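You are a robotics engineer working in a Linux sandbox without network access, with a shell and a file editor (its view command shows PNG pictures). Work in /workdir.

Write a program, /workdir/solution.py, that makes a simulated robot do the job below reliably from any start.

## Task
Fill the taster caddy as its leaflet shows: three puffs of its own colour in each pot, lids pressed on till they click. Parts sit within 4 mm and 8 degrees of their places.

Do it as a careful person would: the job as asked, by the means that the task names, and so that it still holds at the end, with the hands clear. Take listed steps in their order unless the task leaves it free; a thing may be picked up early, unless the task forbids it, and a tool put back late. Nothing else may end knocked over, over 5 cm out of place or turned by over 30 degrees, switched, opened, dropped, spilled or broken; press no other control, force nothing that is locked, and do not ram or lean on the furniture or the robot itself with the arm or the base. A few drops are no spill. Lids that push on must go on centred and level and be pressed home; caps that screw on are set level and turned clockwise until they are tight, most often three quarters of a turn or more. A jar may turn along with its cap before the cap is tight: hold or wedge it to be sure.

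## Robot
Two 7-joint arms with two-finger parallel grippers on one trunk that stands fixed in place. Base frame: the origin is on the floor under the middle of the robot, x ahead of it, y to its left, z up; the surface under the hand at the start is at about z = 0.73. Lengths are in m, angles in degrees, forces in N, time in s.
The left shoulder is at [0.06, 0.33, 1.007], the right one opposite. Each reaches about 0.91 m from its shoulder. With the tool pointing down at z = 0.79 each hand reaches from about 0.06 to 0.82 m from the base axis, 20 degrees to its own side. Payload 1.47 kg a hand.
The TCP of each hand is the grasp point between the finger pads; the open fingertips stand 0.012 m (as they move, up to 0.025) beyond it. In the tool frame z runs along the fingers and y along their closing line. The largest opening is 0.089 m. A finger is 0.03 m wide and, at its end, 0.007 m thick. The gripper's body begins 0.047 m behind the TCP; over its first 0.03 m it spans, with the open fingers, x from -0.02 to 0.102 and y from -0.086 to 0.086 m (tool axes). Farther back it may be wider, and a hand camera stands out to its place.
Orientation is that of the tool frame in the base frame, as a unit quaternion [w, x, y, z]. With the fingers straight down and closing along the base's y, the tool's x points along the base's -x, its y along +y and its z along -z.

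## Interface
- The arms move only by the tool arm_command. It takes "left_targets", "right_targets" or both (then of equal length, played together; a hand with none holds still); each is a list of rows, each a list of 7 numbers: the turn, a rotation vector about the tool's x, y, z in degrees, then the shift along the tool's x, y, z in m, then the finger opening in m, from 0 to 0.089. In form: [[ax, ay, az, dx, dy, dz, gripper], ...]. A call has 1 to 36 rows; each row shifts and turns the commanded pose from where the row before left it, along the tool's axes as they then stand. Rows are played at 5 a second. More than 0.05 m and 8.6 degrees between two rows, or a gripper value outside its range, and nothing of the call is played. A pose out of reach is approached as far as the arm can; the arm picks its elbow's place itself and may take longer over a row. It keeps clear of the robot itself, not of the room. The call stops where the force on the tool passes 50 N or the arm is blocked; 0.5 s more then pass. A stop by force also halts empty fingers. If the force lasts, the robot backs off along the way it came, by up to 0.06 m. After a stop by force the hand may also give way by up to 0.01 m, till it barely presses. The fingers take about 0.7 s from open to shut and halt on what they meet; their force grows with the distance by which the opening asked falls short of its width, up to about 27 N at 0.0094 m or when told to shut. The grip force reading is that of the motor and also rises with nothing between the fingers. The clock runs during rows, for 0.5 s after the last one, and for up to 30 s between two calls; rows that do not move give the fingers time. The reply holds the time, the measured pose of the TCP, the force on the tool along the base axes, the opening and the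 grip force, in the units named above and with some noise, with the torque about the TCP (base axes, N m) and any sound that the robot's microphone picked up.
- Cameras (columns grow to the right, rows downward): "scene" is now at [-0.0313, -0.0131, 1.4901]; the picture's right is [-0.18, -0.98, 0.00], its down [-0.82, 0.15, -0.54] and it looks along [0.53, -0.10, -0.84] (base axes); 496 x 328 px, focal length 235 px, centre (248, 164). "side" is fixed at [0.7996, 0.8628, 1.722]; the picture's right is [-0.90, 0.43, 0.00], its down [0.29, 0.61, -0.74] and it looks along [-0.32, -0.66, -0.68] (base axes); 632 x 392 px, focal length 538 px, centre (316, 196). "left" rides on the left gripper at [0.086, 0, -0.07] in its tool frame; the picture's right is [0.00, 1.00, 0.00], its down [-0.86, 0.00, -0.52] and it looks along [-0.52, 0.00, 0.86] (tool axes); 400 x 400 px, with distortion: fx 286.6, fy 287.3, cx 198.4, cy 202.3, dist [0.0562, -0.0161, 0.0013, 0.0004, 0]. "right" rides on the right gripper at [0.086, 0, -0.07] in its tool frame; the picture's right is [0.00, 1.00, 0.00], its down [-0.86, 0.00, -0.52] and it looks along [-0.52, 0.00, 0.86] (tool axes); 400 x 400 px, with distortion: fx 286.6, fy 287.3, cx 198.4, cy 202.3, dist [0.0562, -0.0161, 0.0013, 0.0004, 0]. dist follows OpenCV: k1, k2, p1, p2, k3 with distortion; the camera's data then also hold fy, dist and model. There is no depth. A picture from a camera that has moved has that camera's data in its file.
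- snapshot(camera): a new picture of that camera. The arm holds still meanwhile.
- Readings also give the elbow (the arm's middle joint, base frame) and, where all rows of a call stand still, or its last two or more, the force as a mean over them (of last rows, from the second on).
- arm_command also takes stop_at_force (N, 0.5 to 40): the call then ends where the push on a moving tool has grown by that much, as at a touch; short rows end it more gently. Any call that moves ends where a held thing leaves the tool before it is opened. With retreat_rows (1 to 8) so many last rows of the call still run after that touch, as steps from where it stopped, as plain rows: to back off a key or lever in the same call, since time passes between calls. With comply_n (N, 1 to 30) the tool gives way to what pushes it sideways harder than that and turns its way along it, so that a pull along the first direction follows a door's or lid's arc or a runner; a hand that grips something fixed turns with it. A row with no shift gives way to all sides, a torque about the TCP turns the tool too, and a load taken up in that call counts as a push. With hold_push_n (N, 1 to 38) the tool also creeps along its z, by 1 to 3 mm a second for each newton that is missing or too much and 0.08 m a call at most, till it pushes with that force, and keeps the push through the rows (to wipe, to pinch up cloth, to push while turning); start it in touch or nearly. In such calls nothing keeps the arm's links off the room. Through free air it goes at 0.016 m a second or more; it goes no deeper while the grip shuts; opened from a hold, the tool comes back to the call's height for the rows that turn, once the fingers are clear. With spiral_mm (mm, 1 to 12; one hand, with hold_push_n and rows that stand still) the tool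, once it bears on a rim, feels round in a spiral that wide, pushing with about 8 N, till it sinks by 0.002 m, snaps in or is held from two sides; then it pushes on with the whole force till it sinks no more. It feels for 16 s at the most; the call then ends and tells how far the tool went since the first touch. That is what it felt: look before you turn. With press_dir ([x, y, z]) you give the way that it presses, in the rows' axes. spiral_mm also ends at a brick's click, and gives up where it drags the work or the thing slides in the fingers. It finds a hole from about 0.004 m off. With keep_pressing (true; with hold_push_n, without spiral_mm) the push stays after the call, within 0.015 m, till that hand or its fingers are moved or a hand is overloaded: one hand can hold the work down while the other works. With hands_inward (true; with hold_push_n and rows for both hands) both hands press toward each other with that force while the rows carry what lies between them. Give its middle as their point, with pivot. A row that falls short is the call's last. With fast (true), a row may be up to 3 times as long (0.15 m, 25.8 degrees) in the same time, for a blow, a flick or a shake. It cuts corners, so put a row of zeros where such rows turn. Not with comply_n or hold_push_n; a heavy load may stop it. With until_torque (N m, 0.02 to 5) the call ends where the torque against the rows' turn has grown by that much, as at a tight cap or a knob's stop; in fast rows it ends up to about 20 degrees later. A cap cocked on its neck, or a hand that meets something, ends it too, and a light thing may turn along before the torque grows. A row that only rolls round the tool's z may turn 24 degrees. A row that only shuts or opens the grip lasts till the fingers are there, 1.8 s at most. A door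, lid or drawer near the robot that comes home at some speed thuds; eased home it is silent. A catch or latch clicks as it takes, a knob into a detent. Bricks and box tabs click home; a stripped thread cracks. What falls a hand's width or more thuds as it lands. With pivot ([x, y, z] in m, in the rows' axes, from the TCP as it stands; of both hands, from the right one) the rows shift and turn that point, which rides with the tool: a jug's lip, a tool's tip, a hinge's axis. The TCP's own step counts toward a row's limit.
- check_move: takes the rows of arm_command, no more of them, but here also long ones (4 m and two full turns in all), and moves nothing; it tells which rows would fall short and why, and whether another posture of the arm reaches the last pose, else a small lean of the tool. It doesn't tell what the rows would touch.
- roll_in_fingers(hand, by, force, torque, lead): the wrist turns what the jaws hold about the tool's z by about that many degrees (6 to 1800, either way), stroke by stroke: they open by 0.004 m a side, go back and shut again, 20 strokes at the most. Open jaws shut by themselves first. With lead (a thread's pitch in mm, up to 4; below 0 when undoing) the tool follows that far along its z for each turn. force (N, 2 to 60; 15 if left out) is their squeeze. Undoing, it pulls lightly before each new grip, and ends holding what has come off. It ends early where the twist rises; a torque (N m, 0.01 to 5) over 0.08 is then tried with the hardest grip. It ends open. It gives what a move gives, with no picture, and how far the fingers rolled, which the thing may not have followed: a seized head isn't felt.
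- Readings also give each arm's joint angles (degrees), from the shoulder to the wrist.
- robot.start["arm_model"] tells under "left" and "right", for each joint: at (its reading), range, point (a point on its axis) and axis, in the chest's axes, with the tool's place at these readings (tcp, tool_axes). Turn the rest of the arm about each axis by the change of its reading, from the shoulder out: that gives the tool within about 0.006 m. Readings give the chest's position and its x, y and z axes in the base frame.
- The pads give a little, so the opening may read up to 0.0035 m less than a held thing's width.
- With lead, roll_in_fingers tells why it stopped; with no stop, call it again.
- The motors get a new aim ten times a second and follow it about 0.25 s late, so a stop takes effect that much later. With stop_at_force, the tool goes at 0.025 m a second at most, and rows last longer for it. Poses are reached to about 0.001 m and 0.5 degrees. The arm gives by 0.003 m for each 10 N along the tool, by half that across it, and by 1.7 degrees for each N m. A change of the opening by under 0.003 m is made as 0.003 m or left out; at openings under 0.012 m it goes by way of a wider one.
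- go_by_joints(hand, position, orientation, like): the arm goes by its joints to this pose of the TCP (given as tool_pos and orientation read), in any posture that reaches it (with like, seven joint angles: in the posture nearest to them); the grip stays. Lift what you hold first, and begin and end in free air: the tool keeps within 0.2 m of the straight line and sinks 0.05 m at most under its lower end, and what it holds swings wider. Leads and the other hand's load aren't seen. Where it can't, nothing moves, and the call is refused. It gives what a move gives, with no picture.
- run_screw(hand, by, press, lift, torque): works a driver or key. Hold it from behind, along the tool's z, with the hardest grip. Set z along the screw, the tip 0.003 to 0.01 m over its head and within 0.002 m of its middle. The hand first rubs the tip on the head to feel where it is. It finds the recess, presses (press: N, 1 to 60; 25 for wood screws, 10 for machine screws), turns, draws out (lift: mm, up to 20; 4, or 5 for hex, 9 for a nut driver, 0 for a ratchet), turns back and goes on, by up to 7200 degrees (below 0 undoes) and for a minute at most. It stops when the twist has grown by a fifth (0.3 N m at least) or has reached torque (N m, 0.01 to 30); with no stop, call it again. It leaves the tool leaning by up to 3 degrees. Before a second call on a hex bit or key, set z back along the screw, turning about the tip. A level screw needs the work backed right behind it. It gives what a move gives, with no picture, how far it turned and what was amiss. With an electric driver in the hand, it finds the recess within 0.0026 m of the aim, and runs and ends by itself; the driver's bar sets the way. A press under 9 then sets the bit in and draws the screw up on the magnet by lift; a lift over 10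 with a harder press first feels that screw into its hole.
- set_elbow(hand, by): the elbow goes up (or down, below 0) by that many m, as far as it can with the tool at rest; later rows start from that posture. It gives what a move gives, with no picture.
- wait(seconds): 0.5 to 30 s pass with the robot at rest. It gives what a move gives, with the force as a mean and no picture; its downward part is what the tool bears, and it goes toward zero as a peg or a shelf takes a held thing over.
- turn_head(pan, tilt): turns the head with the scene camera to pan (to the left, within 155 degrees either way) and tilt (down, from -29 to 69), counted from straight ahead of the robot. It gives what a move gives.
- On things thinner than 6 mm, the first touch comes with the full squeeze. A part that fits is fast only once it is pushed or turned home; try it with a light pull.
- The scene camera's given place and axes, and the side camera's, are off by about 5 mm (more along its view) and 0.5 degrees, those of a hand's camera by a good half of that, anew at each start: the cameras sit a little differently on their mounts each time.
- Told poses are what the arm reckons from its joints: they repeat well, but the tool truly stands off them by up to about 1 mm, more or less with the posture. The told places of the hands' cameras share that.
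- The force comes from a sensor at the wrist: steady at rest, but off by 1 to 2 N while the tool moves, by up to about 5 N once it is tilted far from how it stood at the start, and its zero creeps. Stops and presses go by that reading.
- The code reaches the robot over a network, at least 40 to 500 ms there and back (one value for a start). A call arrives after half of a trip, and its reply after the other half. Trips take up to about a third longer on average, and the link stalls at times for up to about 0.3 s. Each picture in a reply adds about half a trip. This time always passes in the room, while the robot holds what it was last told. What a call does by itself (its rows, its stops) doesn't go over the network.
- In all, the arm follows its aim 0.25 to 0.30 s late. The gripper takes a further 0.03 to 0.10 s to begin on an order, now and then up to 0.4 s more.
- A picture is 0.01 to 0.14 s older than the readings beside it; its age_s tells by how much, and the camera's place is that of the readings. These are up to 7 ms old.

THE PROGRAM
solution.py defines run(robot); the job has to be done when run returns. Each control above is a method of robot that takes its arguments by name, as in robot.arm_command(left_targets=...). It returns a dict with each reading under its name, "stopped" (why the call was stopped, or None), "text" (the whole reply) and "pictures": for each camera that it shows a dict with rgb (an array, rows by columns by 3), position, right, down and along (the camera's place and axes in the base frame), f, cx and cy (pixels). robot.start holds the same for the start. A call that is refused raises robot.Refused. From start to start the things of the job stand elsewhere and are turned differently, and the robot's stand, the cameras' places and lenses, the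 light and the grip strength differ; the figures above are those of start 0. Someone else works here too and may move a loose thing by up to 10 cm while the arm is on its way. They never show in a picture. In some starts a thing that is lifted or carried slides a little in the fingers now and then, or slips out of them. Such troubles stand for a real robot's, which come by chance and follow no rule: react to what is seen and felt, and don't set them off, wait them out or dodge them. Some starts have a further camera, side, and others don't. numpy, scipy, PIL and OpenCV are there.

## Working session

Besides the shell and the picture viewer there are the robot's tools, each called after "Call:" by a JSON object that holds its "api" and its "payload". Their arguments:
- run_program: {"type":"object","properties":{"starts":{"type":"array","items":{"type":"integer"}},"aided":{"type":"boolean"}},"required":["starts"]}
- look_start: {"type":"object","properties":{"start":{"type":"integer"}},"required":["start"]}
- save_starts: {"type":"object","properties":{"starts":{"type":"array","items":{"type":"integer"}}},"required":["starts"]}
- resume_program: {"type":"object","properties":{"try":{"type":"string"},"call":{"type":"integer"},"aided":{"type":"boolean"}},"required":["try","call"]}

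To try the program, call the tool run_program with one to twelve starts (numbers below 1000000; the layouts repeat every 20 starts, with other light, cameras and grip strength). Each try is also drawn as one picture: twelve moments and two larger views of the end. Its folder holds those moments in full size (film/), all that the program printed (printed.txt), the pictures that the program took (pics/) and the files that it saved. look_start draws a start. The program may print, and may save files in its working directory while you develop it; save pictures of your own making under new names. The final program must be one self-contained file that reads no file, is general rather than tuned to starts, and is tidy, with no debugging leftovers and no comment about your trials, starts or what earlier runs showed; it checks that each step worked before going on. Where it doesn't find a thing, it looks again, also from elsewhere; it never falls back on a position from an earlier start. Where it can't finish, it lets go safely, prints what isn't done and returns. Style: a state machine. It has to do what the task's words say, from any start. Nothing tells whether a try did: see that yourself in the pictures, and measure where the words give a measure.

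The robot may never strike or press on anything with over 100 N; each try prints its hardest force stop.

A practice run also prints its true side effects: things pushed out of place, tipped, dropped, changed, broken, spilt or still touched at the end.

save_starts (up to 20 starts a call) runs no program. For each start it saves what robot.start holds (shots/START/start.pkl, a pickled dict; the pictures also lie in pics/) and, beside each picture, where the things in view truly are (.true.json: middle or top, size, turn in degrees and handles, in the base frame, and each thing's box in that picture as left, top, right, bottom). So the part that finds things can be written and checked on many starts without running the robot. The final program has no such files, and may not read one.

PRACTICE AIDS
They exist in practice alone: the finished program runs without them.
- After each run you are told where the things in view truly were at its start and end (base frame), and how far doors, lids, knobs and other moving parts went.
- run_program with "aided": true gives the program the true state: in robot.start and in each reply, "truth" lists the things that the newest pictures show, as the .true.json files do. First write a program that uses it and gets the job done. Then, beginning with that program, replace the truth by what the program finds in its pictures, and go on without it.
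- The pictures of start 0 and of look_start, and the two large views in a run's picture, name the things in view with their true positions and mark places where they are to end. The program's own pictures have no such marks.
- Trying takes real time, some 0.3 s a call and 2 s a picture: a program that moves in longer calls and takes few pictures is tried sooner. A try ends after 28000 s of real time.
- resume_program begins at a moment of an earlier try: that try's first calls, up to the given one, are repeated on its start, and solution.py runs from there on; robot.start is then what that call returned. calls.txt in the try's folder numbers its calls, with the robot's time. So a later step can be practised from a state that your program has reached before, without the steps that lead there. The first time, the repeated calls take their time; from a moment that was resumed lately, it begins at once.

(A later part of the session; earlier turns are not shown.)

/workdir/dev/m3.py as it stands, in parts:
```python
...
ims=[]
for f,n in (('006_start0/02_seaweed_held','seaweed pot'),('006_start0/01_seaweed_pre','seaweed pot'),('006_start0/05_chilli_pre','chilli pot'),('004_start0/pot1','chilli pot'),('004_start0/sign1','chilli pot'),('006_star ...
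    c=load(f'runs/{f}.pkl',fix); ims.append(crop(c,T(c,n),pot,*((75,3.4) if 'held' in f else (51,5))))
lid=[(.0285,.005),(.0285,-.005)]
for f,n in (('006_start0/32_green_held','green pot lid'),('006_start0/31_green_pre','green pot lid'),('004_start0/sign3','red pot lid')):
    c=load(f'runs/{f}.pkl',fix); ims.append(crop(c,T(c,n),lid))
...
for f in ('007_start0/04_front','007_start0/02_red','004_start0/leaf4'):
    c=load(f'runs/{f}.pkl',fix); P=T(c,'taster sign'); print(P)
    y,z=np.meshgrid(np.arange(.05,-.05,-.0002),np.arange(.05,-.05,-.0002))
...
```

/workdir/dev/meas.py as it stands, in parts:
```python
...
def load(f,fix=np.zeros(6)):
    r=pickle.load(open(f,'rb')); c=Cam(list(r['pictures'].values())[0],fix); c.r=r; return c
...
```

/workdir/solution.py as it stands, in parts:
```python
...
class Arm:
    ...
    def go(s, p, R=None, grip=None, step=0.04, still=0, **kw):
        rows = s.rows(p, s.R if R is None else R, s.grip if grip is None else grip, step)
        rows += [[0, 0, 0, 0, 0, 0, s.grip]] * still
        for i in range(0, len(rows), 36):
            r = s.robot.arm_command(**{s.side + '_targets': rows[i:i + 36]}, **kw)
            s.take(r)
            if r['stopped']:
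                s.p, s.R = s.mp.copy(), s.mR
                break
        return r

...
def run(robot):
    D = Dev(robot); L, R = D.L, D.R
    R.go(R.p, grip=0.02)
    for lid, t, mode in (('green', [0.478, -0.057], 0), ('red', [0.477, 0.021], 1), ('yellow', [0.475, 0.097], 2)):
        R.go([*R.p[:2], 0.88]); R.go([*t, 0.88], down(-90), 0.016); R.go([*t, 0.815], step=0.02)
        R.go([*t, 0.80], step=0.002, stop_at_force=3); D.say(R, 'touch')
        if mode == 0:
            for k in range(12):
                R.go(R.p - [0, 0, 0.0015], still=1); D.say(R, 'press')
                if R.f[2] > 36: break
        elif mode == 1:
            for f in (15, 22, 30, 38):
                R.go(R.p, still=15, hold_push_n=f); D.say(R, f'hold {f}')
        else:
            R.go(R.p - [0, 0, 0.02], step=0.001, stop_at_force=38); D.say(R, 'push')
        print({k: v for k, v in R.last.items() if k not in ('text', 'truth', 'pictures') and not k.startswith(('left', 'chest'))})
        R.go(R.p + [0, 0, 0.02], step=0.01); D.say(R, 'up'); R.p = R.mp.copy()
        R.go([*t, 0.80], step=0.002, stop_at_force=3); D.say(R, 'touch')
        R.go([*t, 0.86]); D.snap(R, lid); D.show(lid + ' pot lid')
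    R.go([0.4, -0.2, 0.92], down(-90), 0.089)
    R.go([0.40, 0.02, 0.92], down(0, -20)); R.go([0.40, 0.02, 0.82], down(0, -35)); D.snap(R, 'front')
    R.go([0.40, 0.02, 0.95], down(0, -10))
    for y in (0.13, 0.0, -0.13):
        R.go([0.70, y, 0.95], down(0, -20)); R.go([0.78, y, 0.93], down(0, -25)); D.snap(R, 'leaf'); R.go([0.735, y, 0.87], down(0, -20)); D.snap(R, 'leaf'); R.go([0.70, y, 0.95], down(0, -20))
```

View /tmp/v/a.png

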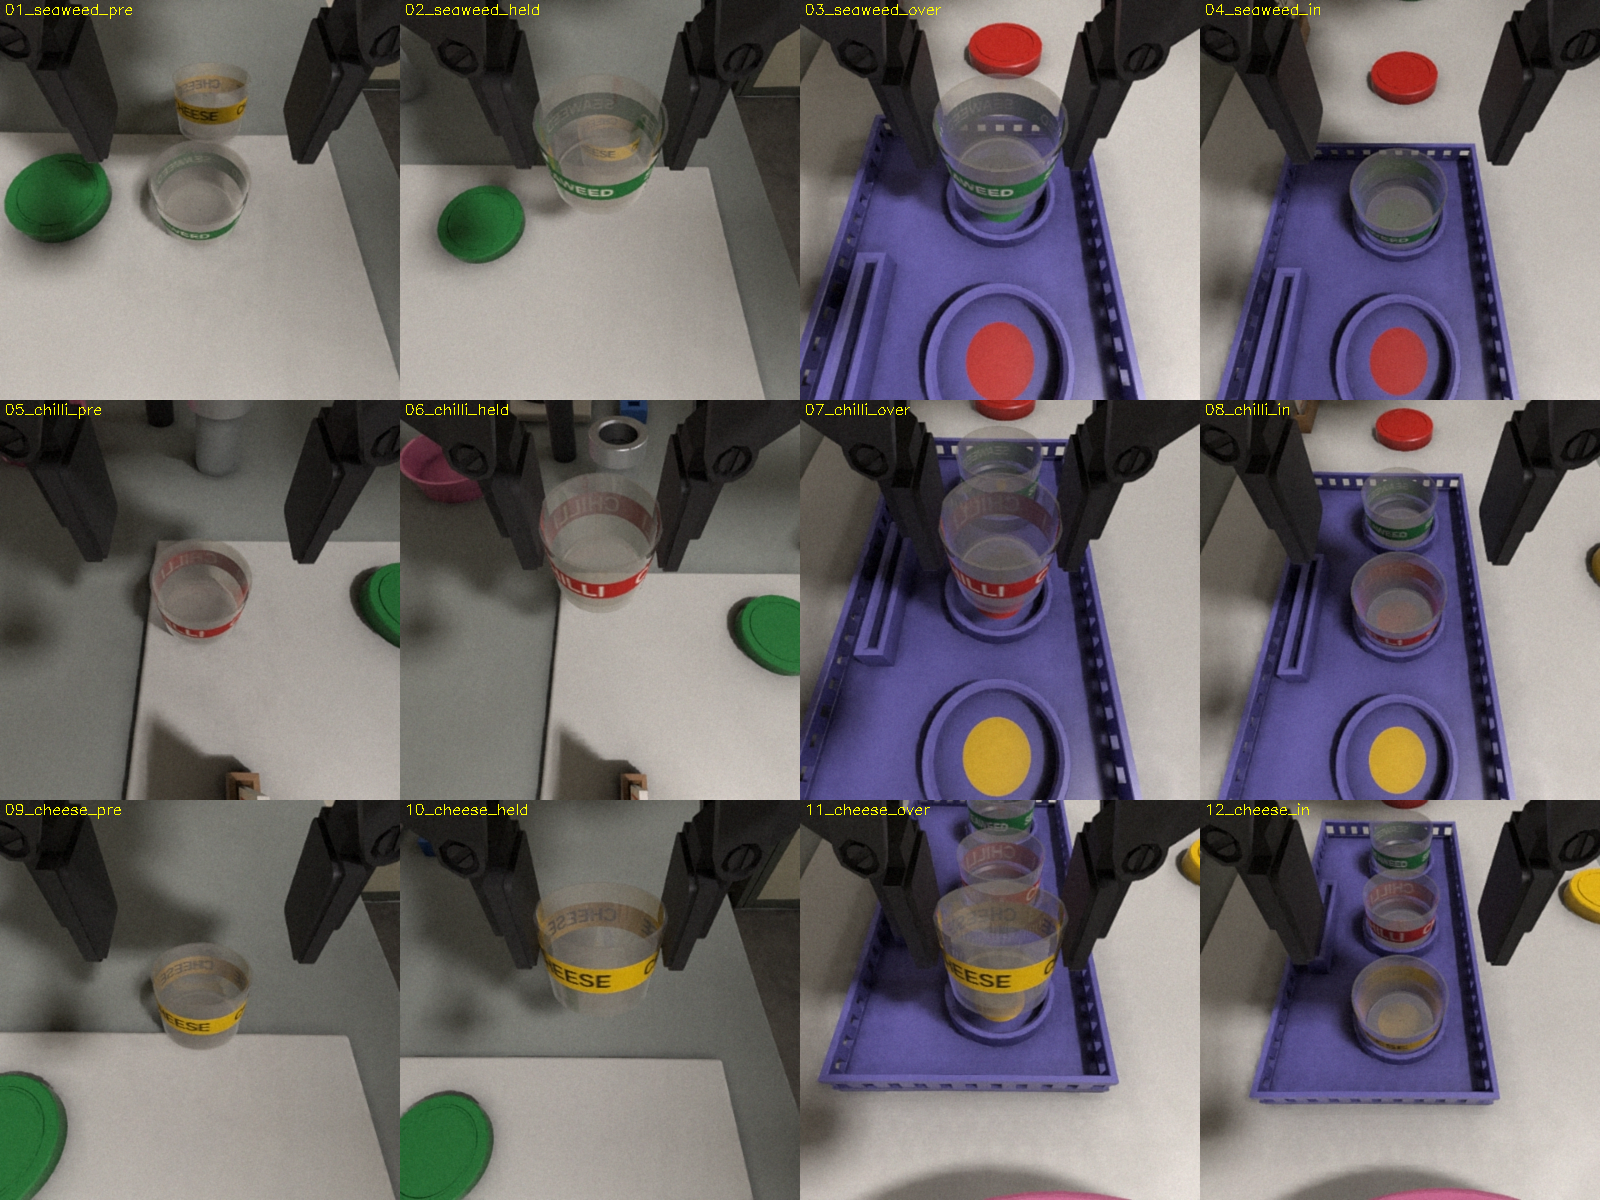

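View /tmp/v/b.png

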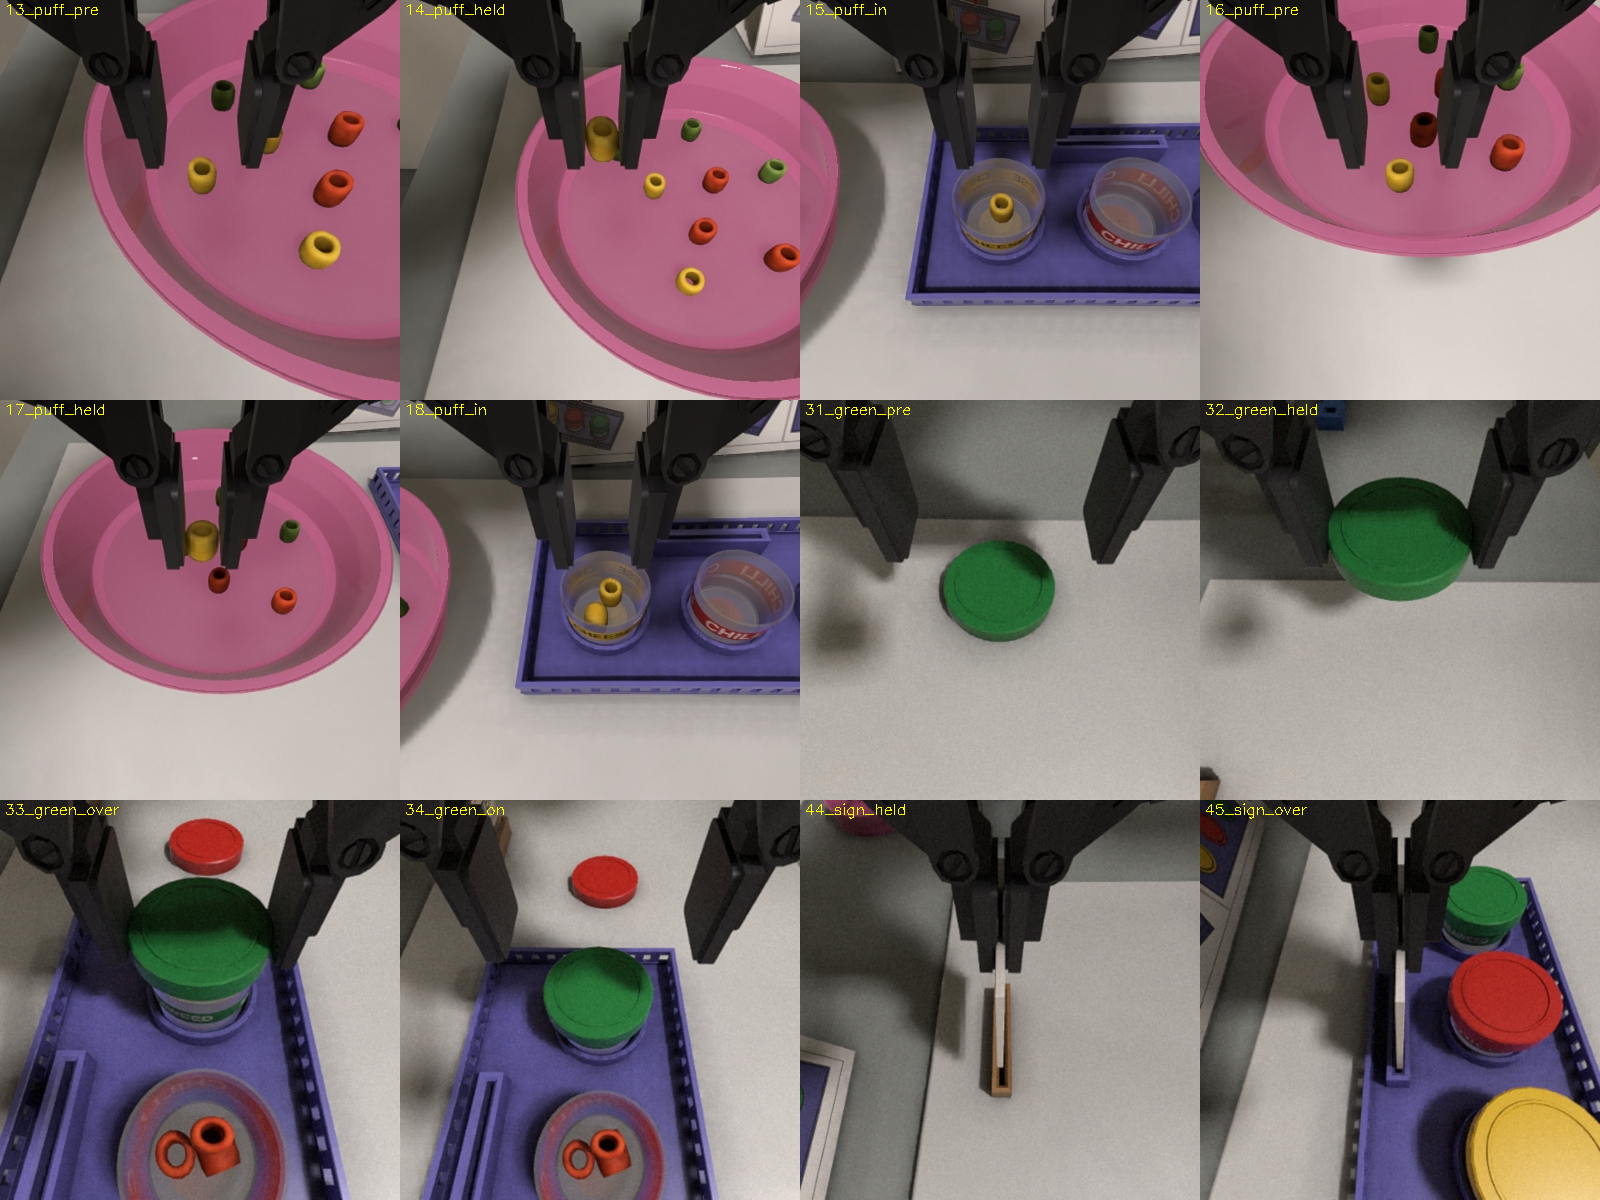

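View /tmp/v/c.png

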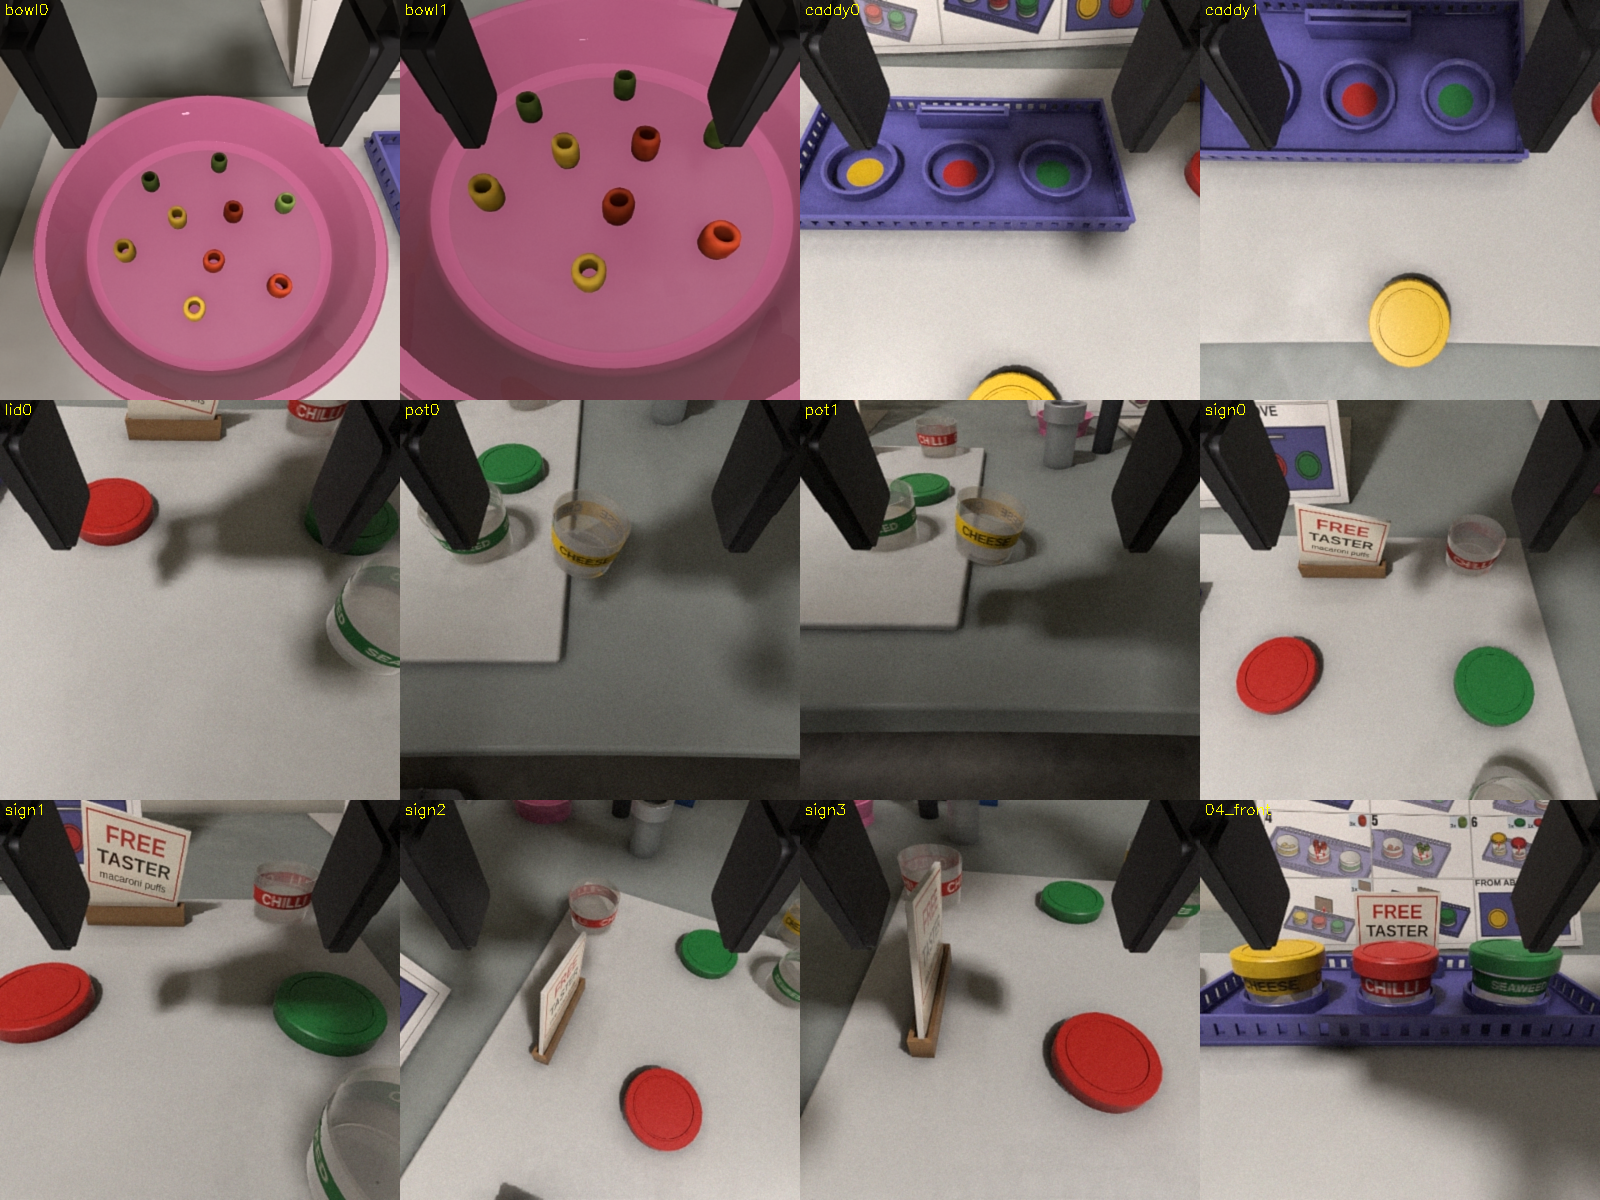

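```bash
cd /workdir; python3 - <<'E'
import pickle
st=pickle.load(open('shots/0/start.pkl','rb'))
for s in ('left','right'):
    m=st['arm_model'][s]
    print(s,[(j['at'],j['range']) for j in m['joints']] if 'joints' in m else m)
print([k for k in st])
print({k:v for k,v in st['pictures']['scene'].items() if k!='rgb'})
print({k:v for k,v in st['pictures']['left'].items() if k!='rgb'})
E
mkdir -p src; cat > src/1_core.py <<'E'
"""Fills the taster caddy: pots into the wells, three puffs into each pot, lids on, sign into the slot.

A pose is [x, y, z, tilt about x, tilt about y, yaw] in metres and degrees. It describes an
upright frame, for the hands too: z points up along the fingers, x away from the hand's camera.
"""
import itertools
from enum import Enum, auto

import cv2
import numpy as np
from scipy.spatial.transform import Rotation

TABLE, BOARD = 0.730, 0.738
TRAVEL = 0.865
OPEN = 0.089
CAMERA = np.array([-0.086, 0.0, 0.070])
TOOL_AXES = np.diag([-1.0, 1.0, -1.0])
UP = np.array([0.0, 0.0, 1.0])
COLOURS = ('yellow', 'red', 'green')


# ---------------------------------------------------------------- geometry

def make_pose(at, yaw=0.0, tilt=(0.0, 0.0)):
    return np.array([*at, *tilt, yaw], float)


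def frame(pose):
    tilt = Rotation.from_rotvec(np.radians([pose[3], pose[4], 0.0]))
    return (tilt * Rotation.from_rotvec(np.radians(pose[5]) * UP)).as_matrix()


def to_world(pose, points):
    return np.asarray(points) @ frame(pose).T + pose[:3]


def to_local(pose, points):
    return (np.asarray(points) - pose[:3]) @ frame(pose)


def wrap(angle):
    return (angle + 180.0) % 360.0 - 180.0


def bearing(vector):
    return np.degrees(np.arctan2(vector[1], vector[0]))


def toward(angle):
    return np.array([np.cos(np.radians(angle)), np.sin(np.radians(angle)), 0.0])


def tilt_of(axis):
    """The tilt that turns the vertical into this axis."""
    level = np.hypot(axis[0], axis[1])
    return np.degrees(np.arctan2(level, axis[2])) * np.array([-axis[1], axis[0]]) / max(level, 1e-9)


def pose_of(at, axes, near_yaw=0.0):
    pose = make_pose(at, 0.0, tilt_of(axes[:, 2]))
    pose[5] = near_yaw + wrap(bearing(frame(pose).T @ axes[:, 0]) - near_yaw)
    return pose


def leaning(at, yaw, lean):
    """A hand pose whose fingers point ahead, away from the camera, by this angle."""
    return make_pose(at, yaw, -lean * toward(yaw + 90)[:2])


def shifted(pose, by):
    return np.r_[pose[:3] + by, pose[3:]]


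def at_height(pose, z):
    return np.r_[pose[:2], z, pose[3:]]


def slope(pose):
    return np.hypot(pose[3], pose[4])


def gap(a, b):
    return np.hypot(a[0] - b[0], a[1] - b[1])


def circle(radius, height, count=48):
    angle = np.linspace(0, 2 * np.pi, count, endpoint=False)
    return np.c_[radius * np.cos(angle), radius * np.sin(angle), np.full(count, height)]


def lathe(*profile):
    return np.vstack([circle(radius, height) for radius, height in profile])


def grid(xs, ys, zs):
    return np.array(list(itertools.product(xs, ys, zs)), float)


def finger_reach(opening):
    """How far the fingertips stand beyond the grasp point: the links swing as the jaws close."""
    return np.sqrt(0.055 ** 2 - (opening / 2 - 0.009) ** 2) - 0.0298


def finger_parts(opening, side):
    """One finger as convex pieces in the hand's frame: tip, blade and link."""
    pieces = ([(0.015, 0.007, 0.000), (0.015, 0.007, 0.009), (0.015, 0.007, 0.018)],
              [(0.015, 0.012, 0.018), (0.015, 0.012, 0.027), (0.015, 0.013, 0.035)],
              [(0.018, 0.018, 0.035), (0.018, 0.029, 0.046), (0.018, 0.042, 0.056), (0.018, 0.042, 0.075)])
    return [np.vstack([grid(np.linspace(-half, half, 5), side * (opening / 2 + np.array([0, thick])),
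                            [height - finger_reach(opening)]) for half, thick, height in piece])
            for piece in pieces]


def hand_points(opening):
    fingers = finger_parts(opening, 1) + finger_parts(opening, -1)
    camera = grid(np.linspace(-0.102, -0.04, 6), np.linspace(-0.024, 0.024, 5), [0.050])
    body = grid(np.linspace(-0.04, 0.04, 5), np.linspace(-0.065, 0.065, 9), [0.077])
    return np.vstack(fingers + [camera, body])


# ---------------------------------------------------------------- cameras

class View:
    """One picture with its camera model."""

    def __init__(self, picture, mount=np.zeros(6), white=np.ones(3)):
        self.raw = picture['rgb'].astype(np.float32)
        self.told_at = np.array(picture['position'], float)
        self.told_axes = Rotation.from_matrix(
            np.array([picture['right'], picture['down'], picture['along']], float).T).as_matrix()
        self.focal = np.array([picture['f'], picture.get('fy', picture['f'])], float)
        self.centre = np.array([picture['cx'], picture['cy']], float)
        self.dist = np.array(picture.get('dist', np.zeros(5)), float)
        self.free = np.ones(self.raw.shape[:2], np.float32)
        self.remount(mount)
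        self.balance(white)

    def remount(self, mount):
        self.at = self.told_at + self.told_axes @ mount[:3]
        self.axes = self.told_axes @ Rotation.from_rotvec(np.radians(mount[3:])).as_matrix()

    def balance(self, white):
        self.rgb = self.raw / white.astype(np.float32)
        self.masks = {}

    def hide(self, points, margin=4):
        """Marks the pixels behind a convex body as telling nothing."""
        ahead = points[(points - self.at) @ self.axes[:, 2] > 0.015]
        if len(ahead) > 2:
            hull = cv2.convexHull(self.project(ahead).round().astype(np.int32))
            cv2.fillConvexPoly(self.free, hull, 0)
            cv2.polylines(self.free, [hull], True, 0, 2 * margin)

    def project(self, points):
        local = (np.asarray(points) - self.at) @ self.axes
        flat = np.clip(local[..., :2] / np.maximum(local[..., 2:], 1e-3), -50, 50)
        x, y = flat[..., 0], flat[..., 1]
        k1, k2, p1, p2, k3 = self.dist
        r2 = np.minimum(x * x + y * y, 1.3)
        radial = 1 + r2 * (k1 + r2 * (k2 + r2 * k3))
        bent = np.stack([x * radial + 2 * p1 * x * y + p2 * (r2 + 2 * x * x),
                         y * radial + 2 * p2 * x * y + p1 * (r2 + 2 * y * y)], -1)
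        return bent * self.focal + self.centre

    def ground(self, pixels, z):
        """Where the rays of these pixels meet the level z."""
        bent = (np.asarray(pixels, float).reshape(-1, 1, 2) - self.centre) / self.focal
        flat = cv2.undistortPoints(bent, np.eye(3), self.dist).reshape(-1, 2)
        rays = np.c_[flat, np.ones(len(flat))] @ self.axes.T
        return self.at + rays * (z - self.at[2]) / np.minimum(rays[:, 2:], -1e-3)

    def scale(self, point):
        """Pixels per metre at a point."""
        return self.focal[0] / max((point[:3] - self.at) @ self.axes[:, 2], 1e-3)


# ---------------------------------------------------------------- hands

class Hand:
    """One arm with its gripper and camera. Every move is planned from the measured pose."""

    def __init__(self, robot, side):
        self.robot, self.side = robot, side
        self.outward = 1 if side == 'left' else -1
        self.shoulder = np.array(robot.start['chest position']) + [0.06, 0.33 * self.outward, 0.0]
        self.mount, self.white = np.zeros(6), np.ones(3)
        self.pose, self.grip, self.heard = np.zeros(6), OPEN, ''
        self.read(robot.start)

    def read(self, reply):
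        w, x, y, z = reply[self.side + '_orientation']
        axes = Rotation.from_quat([x, y, z, w]).as_matrix() @ TOOL_AXES
        self.pose = pose_of(reply[self.side + '_tool_pos'], axes, self.pose[5])
        self.force = np.array(reply[self.side + '_wrist_force'], float)
        self.width = reply[self.side + '_gripper_width']
        self.squeeze = reply[self.side + '_finger_force']
        self.heard += str(reply.get('heard') or '')

    def stretch(self, pose):
        """How much of the arm's length a pose takes; over 1 is out of reach."""
        axis = frame(pose)[:, 2]
        wrist = pose[:3] + 0.247 * axis - self.shoulder
        back = wrist - axis * (wrist @ axis)
        return np.linalg.norm(wrist - 0.076 * back / np.linalg.norm(back)) / 0.635

    def wound(self, pose):
        """The same pose with its yaw in the wrist's range, or None where the wrist can't turn so."""
        heading = bearing(pose[:3] - self.shoulder)
        turn = (self.outward * (pose[5] - heading) + 5) % 360 - 5
        return np.r_[pose[:5], heading + self.outward * turn] if turn < 305 else None

    def rows(self, path, step, turn=8.0):
        rows, last = [], self.pose
        for goal in path:
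            start = last
            swing = slope(goal - start) + abs(goal[5] - start[5])
            count = int(max(1, np.ceil(np.linalg.norm(goal[:3] - start[:3]) / step), np.ceil(swing / turn)))
            for k in range(1, count + 1):
                pose = start + (goal - start) * k / count
                before, after = frame(last) @ TOOL_AXES, frame(pose) @ TOOL_AXES
                spin = np.degrees(Rotation.from_matrix(before.T @ after).as_rotvec())
                rows.append([float(v) for v in (*spin, *(pose[:3] - last[:3]) @ before, self.grip)])
                last = pose
        return rows

    def play(self, rows, **options):
        """Plays rows and returns why they were stopped, or None."""
        for first in range(0, len(rows), 36):
            reply = self.robot.arm_command(**{self.side + '_targets': rows[first:first + 36]}, **options)
            self.read(reply)
            if reply['stopped']:
                return reply['stopped']
        return None

    def can_follow(self, path):
        rows = self.rows(path, 1.0, 60.0)
        return 'fall short' not in self.robot.check_move(**{self.side + '_targets': rows})['text']

    def move(self, *path, step=0.045, **options):
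        return self.play(self.rows(path, step), **options)

    def settle(self, pose, within=0.0004):
        for _ in range(3):
            if np.linalg.norm(pose[:3] - self.pose[:3]) > within or slope(pose - self.pose) > 0.4:
                self.move(pose, step=0.02)

    def set_grip(self, opening):
        self.grip = float(np.clip(opening, 0.0, OPEN))
        self.play([[0.0] * 6 + [self.grip]] * 2)

    def look(self):
        view = View(self.robot.snapshot(camera=self.side)['pictures'][self.side], self.mount, self.white)
        for side in (1, -1):
            for piece in finger_parts(self.width, side):
                view.hide(to_world(self.pose, piece))
        return view


def viewpoint(target, yaw, slant, distance, off_axis=31.0):
    """The hand pose whose camera sees a point along this yaw, at this angle from the vertical."""
    eye = target[:3] + distance * (np.cos(np.radians(slant)) * UP - np.sin(np.radians(slant)) * toward(yaw))
    pose = leaning(eye, yaw, slant - off_axis)
    return shifted(pose, -frame(pose) @ CAMERA)
E
cat > dev/collect.py <<'E'

import pickle
def run(robot):
    T = {}
    def upd(r):
        t = r.get('truth') or []
        t = t['things'] if isinstance(t, dict) else t
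        for a in t:
            if 'puff' not in a['name']: T[a['name']] = a
        return t
    upd(robot.start)
    L, R = Hand(robot, 'left'), Hand(robot, 'right')
    n = [0]
    def snap(H, name, cam=None):
        r = robot.snapshot(camera=cam or H.side); t = upd(r); n[0] += 1
        pickle.dump(dict(pictures=r['pictures'], truth=t, pose=H.pose, width=H.width, side=H.side), open(f'{n[0]:02d}_{name}.pkl', 'wb'))
    def go(H, pose, tag):
        p = H.wound(pose)
        if p is None:
            print(tag, 'no wrist'); return False
        while H.stretch(p) > 1:
            p = shifted(p, 0.005 * toward(bearing(H.shoulder - p[:3])))
        z = max(TRAVEL, min(p[2], H.pose[2]))
        path = [at_height(H.pose, max(z, H.pose[2])), at_height(p, max(z, p[2])), p]
        rows = H.rows(path, 1.0, 60.0)
        txt = robot.check_move(**{H.side + '_targets': rows})['text']
        if 'fall short' in txt:
            print(tag, 'CHECK', p.round(3), 'rel', round(p[5] - bearing(p[:3] - H.shoulder)), round(H.stretch(p), 2), txt[:300]); return False
        st = H.move(*path); e0 = H.pose - p
        if st or np.abs(e0[:3]).max() > 0.004: print(tag, 'MISS', st, e0.round(4))
        if tag == 'cal':
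            H.move(p); e1 = H.pose - p; H.move(p); e2 = H.pose - p
            print('err', (e0[:3] * 1e3).round(1), e0[3:].round(1), (e1[:3] * 1e3).round(1), e1[3:].round(1), (e2[:3] * 1e3).round(1), e2[3:].round(1))
        return True
    def park(H): go(H, make_pose([0.34, 0.47 * H.outward, 1.0], 35 * H.outward), 'park')
    park(L); park(R); snap(R, 'scene', 'scene')
    c = np.array([*(np.array(T['taster sign']['centre'][:2]) - [.098, -.25]), 0.742])
    for H in (L, R):
        s = H.outward
        for yaw, slant, d, off in ((0, 22, .27, 22), (0, 38, .2, 20), (90, 12, .19, 22), (180, 22, .2, 22), (120, 38, .21, 22)):
            if go(H, viewpoint(c, s * yaw, slant, d, off), 'cal'): snap(H, 'cal' + H.side)
        if H is L:
            b = c + [-0.02, 0.275, 0.008]
            for yaw, slant in ((20, 15), (100, 30)):
                if go(H, viewpoint(b, yaw, slant, .21, 22), 'bowl'): snap(H, 'bowl')
            park(L)
    for dx, dy, yaw in ((-.1, -.05, -30), (.05, -.15, -10), (.05, -.35, -30), (-.1, -.33, -90), (0, -.3, -260)):
        if go(R, viewpoint(c + [dx, dy, 0], yaw, 40, .34, 25), 'survey'): snap(R, 'survey')
    for name in ('cheese pot', 'chilli pot', 'seaweed pot', 'yellow pot lid', 'red pot lid', 'green pot lid', 'taster sign'):
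        if name not in T: continue
        p = np.array(T[name]['centre']); h = min(0, bearing(p - R.shoulder))
        for yaw in (h - 5, h - 75):
            if go(R, viewpoint(p, yaw, 48, .19, 31), name): snap(R, name.replace(' ', '_'))
        if 'sign' not in name and go(R, make_pose([*p[:2], 0.835], h - 75), name + ' hover'): snap(R, name.replace(' ', '_'))
    park(R)
E
cat src/1_core.py dev/collect.py > solution.py; python3 -c "import solution"
```

```text
left {'at': [37.91, -20.35, -15.03, 119.86, -5.29, 79.95, -155.32], 'range': [[-175.0, 175.0], [-116.0, 118.0], [-175.0, 175.0], [-3.0, 181.0], [-175.0, 175.0], [-95.0, 178.0], [-175.0, 175.0]], 'point': [[0.06, 0.33, 0.0], [0.06, 0.33, 0.0], [-0.0204, 0.3926, 0.2747], [0.0255, 0.3741, 0.2923], [0.3471, 0.234, 0.3082], [0.3471, 0.234, 0.3082], [0.4161, 0.2023, 0.2111]], 'axis': [[0.0, 0.0, -1.0], [0.6144, 0.789, 0.0], [0.2744, -0.2137, -0.9376], [0.4016, 0.9114, -0.0902], [-0.8944, 0.4115, 0.1755], [0.418, 0.9084, 0.0006], [0.0006, -0.0009, 1.0]], 'slides': [False, False, False, False, False, False, False], 'tcp': [0.416, 0.2024, 0.0613], 'tool_axes': [[-1.0, 0.0005, 0.0006], [0.0005, 1.0, 0.0009], [-0.0006, 0.0009, -1.0]]}
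right {'at': [74.7, -17.32, -58.53, 120.06, -15.67, 69.89, -157.13], 'range': [[-175.0, 175.0], [-116.0, 118.0], [-175.0, 175.0], [-3.0, 181.0], [-175.0, 175.0], [-95.0, 178.0], [-175.0, 175.0]], 'point': [[0.06, -0.33, 0.0], [0.06, -0.33, 0.0], [0.037, -0.4142, 0.2797], [0.0871, -0.4007, 0.2879], [0.4152, -0.285, 0.2402], [0.4152, -0.285, 0.2402], [0.4852, -0.2555, 0.1433]], 'axis': [[0.0, 0.0, 1.0], [-0.9645, 0.2639, 0.0], [-0.0786, -0.2872, 0.9546], [-0.2886, 0.9231, 0.254], [0.8652, 0.3651, -0.3436], [-0.3887, 0.9214, 0.0003], [0.0001, 0.0004, -1.0]], 'slides': [False, False, False, False, False, False, False], 'tcp': [0.4852, -0.2554, -0.0065], 'tool_axes': [[-1.0, 0.0, -0.0001], [0.0, 1.0, 0.0004], [0.0001, 0.0004, -1.0]]}
['stopped', 'text', 'clock', 'left_tool_pos', 'left_orientation', 'left_wrist_force', 'left_torque', 'left_gripper_width', 'left_finger_force', 'left_joint angles', 'left_elbow', 'right_tool_pos', 'right_orientation', 'right_wrist_force', 'right_torque', 'right_gripper_width', 'right_finger_force', 'right_joint angles', 'right_elbow', 'chest position', 'chest axes', 'head pan, tilt', 'pictures', 'arm_model']
{'position': array([-0.0313, -0.0131,  1.4901]), 'right': array([-0.1833, -0.9831,  0.    ]), 'down': array([-0.8248,  0.1538, -0.5441]), 'along': array([ 0.5349, -0.0997, -0.839 ]), 'f': 235.2, 'cx': 248.0, 'cy': 164.0, 'age_s': 0.046}
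{'position': array([0.3298, 0.2027, 1.1362]), 'right': array([-1.e-04,  1.e+00,  6.e-04]), 'down': array([ 8.562e-01, -3.000e-04,  5.166e-01]), 'along': array([ 5.166e-01,  5.000e-04, -8.562e-01]), 'f': 286.6, 'cx': 198.4, 'cy': 202.3, 'fy': 287.3, 'dist': array([ 0.0562, -0.0161,  0.0013,  0.0004,  0.    ]), 'model': 'radial', 'age_s': 0.04}
```

Call:
{"api": "run_program", "payload": {"starts": [1,3,5,6,7,8,13,14,16,17,19,22], "aided": true}}

```text
start 1: the program ran to its end; ended at 116 s after 102 calls; force stops 0; side effects: none; picture: runs/008_start1/film.png
truly, at the start (base frame, m): cheese pot middle [0.451, -0.245, 0.756], turned -147.0 degrees; cheese puff middle [0.59, 0.257, 0.75], turned 48.0 degrees; cheese puff middle [0.549, 0.205, 0.75], turned -173.0 degrees; cheese puff middle [0.617, 0.219, 0.75], turned 59.0 degrees; chilli pot middle [0.454, -0.445, 0.756], turned -28.0 degrees; chilli puff middle [0.581, 0.192, 0.75], turned 155.0 degrees; chilli puff middle [0.564, 0.147, 0.75], turned 119.0 degrees; chilli puff middle [0.622, 0.175, 0.75], turned -62.0 degrees; seaweed pot middle [0.553, -0.465, 0.756], turned 142.0 degrees; seaweed puff middle [0.651, 0.244, 0.75], turned 173.0 degrees; seaweed puff middle [0.671, 0.184, 0.75], turned 153.0 degrees; seaweed puff middle [0.63, 0.133, 0.75], turned -161.0 degrees; taster sign middle [0.724, -0.33, 0.773], turned -90.0 degrees; yellow pot lid middle [0.66, -0.291, 0.743], turned 50.0 degrees; red pot lid middle [0.781, -0.418, 0.742], turned -7.0 degrees; green pot lid middle [0.633, -0.445, 0.743], turned -90.0 degrees
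truly, at the end (base frame, m): cheese pot middle [0.451, -0.245, 0.756], turned -147.0 degrees; cheese puff middle [0.59, 0.257, 0.75], turned 48.0 degrees; cheese puff middle [0.549, 0.205, 0.75], turned -173.0 degrees; cheese puff middle [0.617, 0.219, 0.75], turned 59.0 degrees; chilli pot middle [0.454, -0.445, 0.756], turned -28.0 degrees; chilli puff middle [0.581, 0.192, 0.75], turned 155.0 degrees; chilli puff middle [0.564, 0.147, 0.75], turned 119.0 degrees; chilli puff middle [0.622, 0.175, 0.75], turned -62.0 degrees; seaweed pot middle [0.553, -0.465, 0.756], turned 142.0 degrees; seaweed puff middle [0.651, 0.244, 0.75], turned 173.0 degrees; seaweed puff middle [0.671, 0.184, 0.75], turned 153.0 degrees; seaweed puff middle [0.63, 0.133, 0.75], turned -161.0 degrees; taster sign middle [0.724, -0.33, 0.773], turned -90.0 degrees; yellow pot lid middle [0.66, -0.291, 0.743], turned 50.0 degrees; red pot lid middle [0.781, -0.418, 0.742], turned -7.0 degrees; green pot lid middle [0.633, -0.445, 0.743], turned -90.0 degrees
t its end (1 is at the shoulder); short by 0.028 m and 32.0 degrees; another posture of the arm reaches the last pose)
red pot lid CHECK [  0.743  -0.41    0.827  -3.525 -16.63  -11.968] rel -5 0.86 right hand would fall short: row 2, 3, 4, 5 (row 2: joint 1, 7 at its end (1 is at the shoulder); short by 0.044 m and 43.0 degrees; another posture of the arm reaches the last pose)
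red pot lid CHECK [  0.776  -0.38    0.827 -16.833  -2.375 -81.968] rel -78 1.0 right hand would fall short: row 2, 3, 4, 5, 6 (row 2: joint 1, 7 at its end (1 is at the shoulder); short by 0.04 m and 30.0 degrees; another posture of the arm reaches the last pose)
red pot lid hover CHECK [  0.761  -0.416   0.835   0.      0.    -81.968] rel -75 1.0 right hand would fall short: row 2, 3, 4, 5 (row 2: joint 1, 7 at its end (1 is at the shoulder); short by 0.056 m and 41.0 degrees; another posture of the arm reaches the last pose)
green pot lid CHECK [  0.596  -0.434   0.828  -4.789 -16.312 -16.362] rel -5 0.63 right hand would fall short: row 2, 3, 4, 5 (row 2: joint 1, 7 at its end (1 is at the shoulder); short by 0.032 m and 42.0 degrees; another posture of the arm reaches the last pose)
green pot lid CHECK [  0.631  -0.407   0.828 -16.966  -1.079 -86.362] rel -79 0.78 right hand would fall short: row 2, 3, 4, 5, 6 (row 2: joint 1, 7 at its end (1 is at the shoulder); short by 0.03 m and 30.0 degrees; another posture of the arm reaches the last pose)
green pot lid hover CHECK [  0.633  -0.445   0.835   0.      0.    -86.362] rel -75 0.81 right hand would fall short: row 2, 3, 4, 5 (row 2: joint 1, 7 at its end (1 is at the shoulder); short by 0.044 m and 41.0 degrees; another posture of the arm reaches the last pose)
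taster sign CHECK [  0.686  -0.327   0.858  -1.484 -16.935  -5.009] rel -5 0.76 right hand would fall short: row 2, 3, 4, 5 (row 2: joint 1, 7 at its end (1 is at the shoulder); short by 0.034 m and 43.0 degrees; another posture of the arm reaches the last pose)
taster sign CHECK [  0.714  -0.293   0.858 -16.421  -4.397 -75.009] rel -78 0.9 right hand would fall short: row 2, 3, 4, 5, 6 (row 2: joint 1, 7 at its end (1 is at the shoulder); short by 0.031 m and 30.0 degrees; another posture of the arm reaches the last pose)
park CHECK [  0.34  -0.47   1.     0.     0.   -35.  ] rel -8 0.53 right hand would fall short: row 2, 3, 4, 5 (row 2: joint 1, 7 at its end (1 is at the shoulder); short by 0.037 m and 43.0 degrees; another posture of the arm reaches the last pose)

start 3: the program ran to its end; ended at 84 s after 86 calls; force stops 0; side effects: none; picture: runs/008_start3/film.png
truly, at the start (base frame, m): cheese pot middle [0.303, -0.138, 0.756], turned 70.0 degrees; cheese puff middle [0.44, 0.457, 0.75], turned 48.0 degrees; cheese puff middle [0.399, 0.405, 0.75], turned -173.0 degrees; cheese puff middle [0.467, 0.419, 0.75], turned 59.0 degrees; chilli pot middle [0.596, -0.208, 0.756], turned 99.0 degrees; chilli puff middle [0.431, 0.392, 0.75], turned 155.0 degrees; chilli puff middle [0.414, 0.347, 0.75], turned 119.0 degrees; chilli puff middle [0.472, 0.375, 0.75], turned -62.0 degrees; seaweed pot middle [0.401, -0.195, 0.756], turned 93.0 degrees; seaweed puff middle [0.501, 0.444, 0.75], turned 173.0 degrees; seaweed puff middle [0.522, 0.385, 0.75], turned 153.0 degrees; seaweed puff middle [0.48, 0.333, 0.75], turned -161.0 degrees; taster sign middle [0.574, -0.13, 0.773], turned -90.0 degrees; yellow pot lid middle [0.424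, -0.083, 0.743], turned -11.0 degrees; red pot lid middle [0.52, -0.145, 0.743], turned -174.0 degrees; green pot lid middle [0.483, -0.245, 0.743], turned -90.0 degrees
truly, at the end (base frame, m): cheese pot middle [0.303, -0.138, 0.756], turned 70.0 degrees; cheese puff middle [0.44, 0.457, 0.75], turned 48.0 degrees; cheese puff middle [0.399, 0.405, 0.75], turned -173.0 degrees; cheese puff middle [0.467, 0.419, 0.75], turned 59.0 degrees; chilli pot middle [0.596, -0.208, 0.756], turned 99.0 degrees; chilli puff middle [0.431, 0.392, 0.75], turned 155.0 degrees; chilli puff middle [0.414, 0.347, 0.75], turned 119.0 degrees; chilli puff middle [0.472, 0.375, 0.75], turned -62.0 degrees; seaweed pot middle [0.401, -0.195, 0.756], turned 93.0 degrees; seaweed puff middle [0.501, 0.444, 0.75], turned 173.0 degrees; seaweed puff middle [0.522, 0.385, 0.75], turned 153.0 degrees; seaweed puff middle [0.48, 0.333, 0.75], turned -161.0 degrees; taster sign middle [0.574, -0.13, 0.773], turned -90.0 degrees; yellow pot lid middle [0.424, -0.083, 0.743], turned -11.0 degrees; red pot lid middle [0.52, -0.145, 0.743], turned -174.0 degrees; green pot lid middle [0.483, -0.245, 0.743], turned -90.0 degrees
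(row 4: joint 2, 7 at its end (1 is at the shoulder); short by 0.026 m and 43.0 degrees; another posture of the arm reaches the last pose)
red pot lid CHECK [  0.482  -0.142   0.828  -1.482 -16.935  -5.   ] rel -29 0.52 right hand would fall short: row 3, 4, 5, 6, 7 (row 3: joint 7 at its end (1 is at the shoulder); short by 0.002 m and 3.0 degrees; another posture of the arm reaches the last pose)
red pot lid CHECK [  0.51   -0.108   0.828 -16.421  -4.4   -75.   ] rel -101 0.71 right hand would fall short: row 4, 5, 6, 7 (row 4: joint 7 at its end (1 is at the shoulder); short by 0.04 m and 47.0 degrees; another posture of the arm reaches the last pose)
red pot lid hover CHECK [  0.52   -0.145   0.835   0.      0.    -75.   ] rel -97 0.67 right hand would fall short: row 4, 5, 6, 7 (row 4: joint 7 at its end (1 is at the shoulder); short by 0.044 m and 50.0 degrees; another posture of the arm reaches the last pose)
green pot lid CHECK [  0.445  -0.242   0.828  -1.482 -16.935  -5.   ] rel -18 0.4 right hand would fall short: row 3, 4, 5, 6, 7 (row 3: joint 7 at its end (1 is at the shoulder); short by 0.003 m and 5.0 degrees; another posture of the arm reaches the last pose)
green pot lid CHECK [  0.473  -0.208   0.828 -16.421  -4.4   -75.   ] rel -91 0.58 right hand would fall short: row 4, 5, 6, 7 (row 4: joint 7 at its end (1 is at the shoulder); short by 0.036 m and 49.0 degrees; another posture of the arm reaches the last pose)
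green pot lid hover CHECK [  0.483  -0.245   0.835   0.      0.    -75.   ] rel -86 0.57 right hand would fall short: row 3, 4, 5, 6, 7 (row 3: joint 7 at its end (1 is at the shoulder); short by 0.004 m and 4.0 degrees; another posture of the arm reaches the last pose)
taster sign CHECK [  0.536  -0.127   0.858  -1.482 -16.935  -5.   ] rel -28 0.61 right hand would fall short: row 3, 4, 5, 6, 7 (row 3: joint 7 at its end (1 is at the shoulder); short by 0.004 m and 5.0 degrees; another posture of the arm reaches the last pose)
taster sign CHECK [  0.564  -0.093   0.858 -16.421  -4.4   -75.   ] rel -100 0.8 right hand would fall short: row 4, 5, 6, 7 (row 4: joint 7 at its end (1 is at the shoulder); short by 0.05 m and 49.0 degrees; another posture of the arm reaches the last pose)
park CHECK [  0.34  -0.47   1.     0.     0.   -35.  ] rel -8 0.53 right hand would fall short: row 3, 4, 5, 6 (row 3: joint 2, 7 at its end (1 is at the shoulder); short by 0.02 m and 17.0 degrees; another posture of the arm reaches the last pose)

start 5: the program ran to its end; ended at 113 s after 102 calls; force stops 0; side effects: none; picture: runs/008_start5/film.png
truly, at the start (base frame, m): cheese pot middle [0.311, -0.159, 0.756], turned 158.0 degrees; cheese puff middle [0.44, 0.457, 0.75], turned 49.0 degrees; cheese puff middle [0.399, 0.405, 0.75], turned -173.0 degrees; cheese puff middle [0.467, 0.419, 0.75], turned 59.0 degrees; chilli pot middle [0.402, -0.146, 0.756], turned -112.0 degrees; chilli puff middle [0.431, 0.392, 0.75], turned 155.0 degrees; chilli puff middle [0.414, 0.347, 0.75], turned 119.0 degrees; chilli puff middle [0.472, 0.375, 0.75], turned -62.0 degrees; seaweed pot middle [0.377, -0.266, 0.756], turned -109.0 degrees; seaweed puff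 middle [0.501, 0.444, 0.75], turned 173.0 degrees; seaweed puff middle [0.521, 0.385, 0.75], turned 153.0 degrees; seaweed puff middle [0.48, 0.333, 0.75], turned -161.0 degrees; taster sign middle [0.574, -0.13, 0.773], turned -90.0 degrees; yellow pot lid middle [0.632, -0.157, 0.741], turned -77.0 degrees; red pot lid middle [0.506, -0.162, 0.743], turned 111.0 degrees; green pot lid middle [0.483, -0.245, 0.743], turned -90.0 degrees
truly, at the end (base frame, m): cheese pot middle [0.311, -0.159, 0.756], turned 158.0 degrees; cheese puff middle [0.44, 0.457, 0.75], turned 49.0 degrees; cheese puff middle [0.399, 0.405, 0.75], turned -173.0 degrees; cheese puff middle [0.467, 0.419, 0.75], turned 59.0 degrees; chilli pot middle [0.402, -0.146, 0.756], turned -112.0 degrees; chilli puff middle [0.431, 0.392, 0.75], turned 155.0 degrees; chilli puff middle [0.414, 0.347, 0.75], turned 119.0 degrees; chilli puff middle [0.472, 0.375, 0.75], turned -62.0 degrees; seaweed pot middle [0.377, -0.266, 0.756], turned -109.0 degrees; seaweed puff middle [0.501, 0.444, 0.75], turned 173.0 degrees; seaweed puff middle [0.521, 0.385, 0.75], turned 153.0 degrees; seaweed puff middle [0.48, 0.333, 0.75], turned -161.0 degrees; taster sign middle [0.574, -0.13, 0.773], turned -90.0 degrees; yellow pot lid middle [0.632, -0.157, 0.741], turned -77.0 degrees; red pot lid middle [0.506, -0.162, 0.743], turned 111.0 degrees; green pot lid middle [0.483, -0.245, 0.743], turned -90.0 degrees
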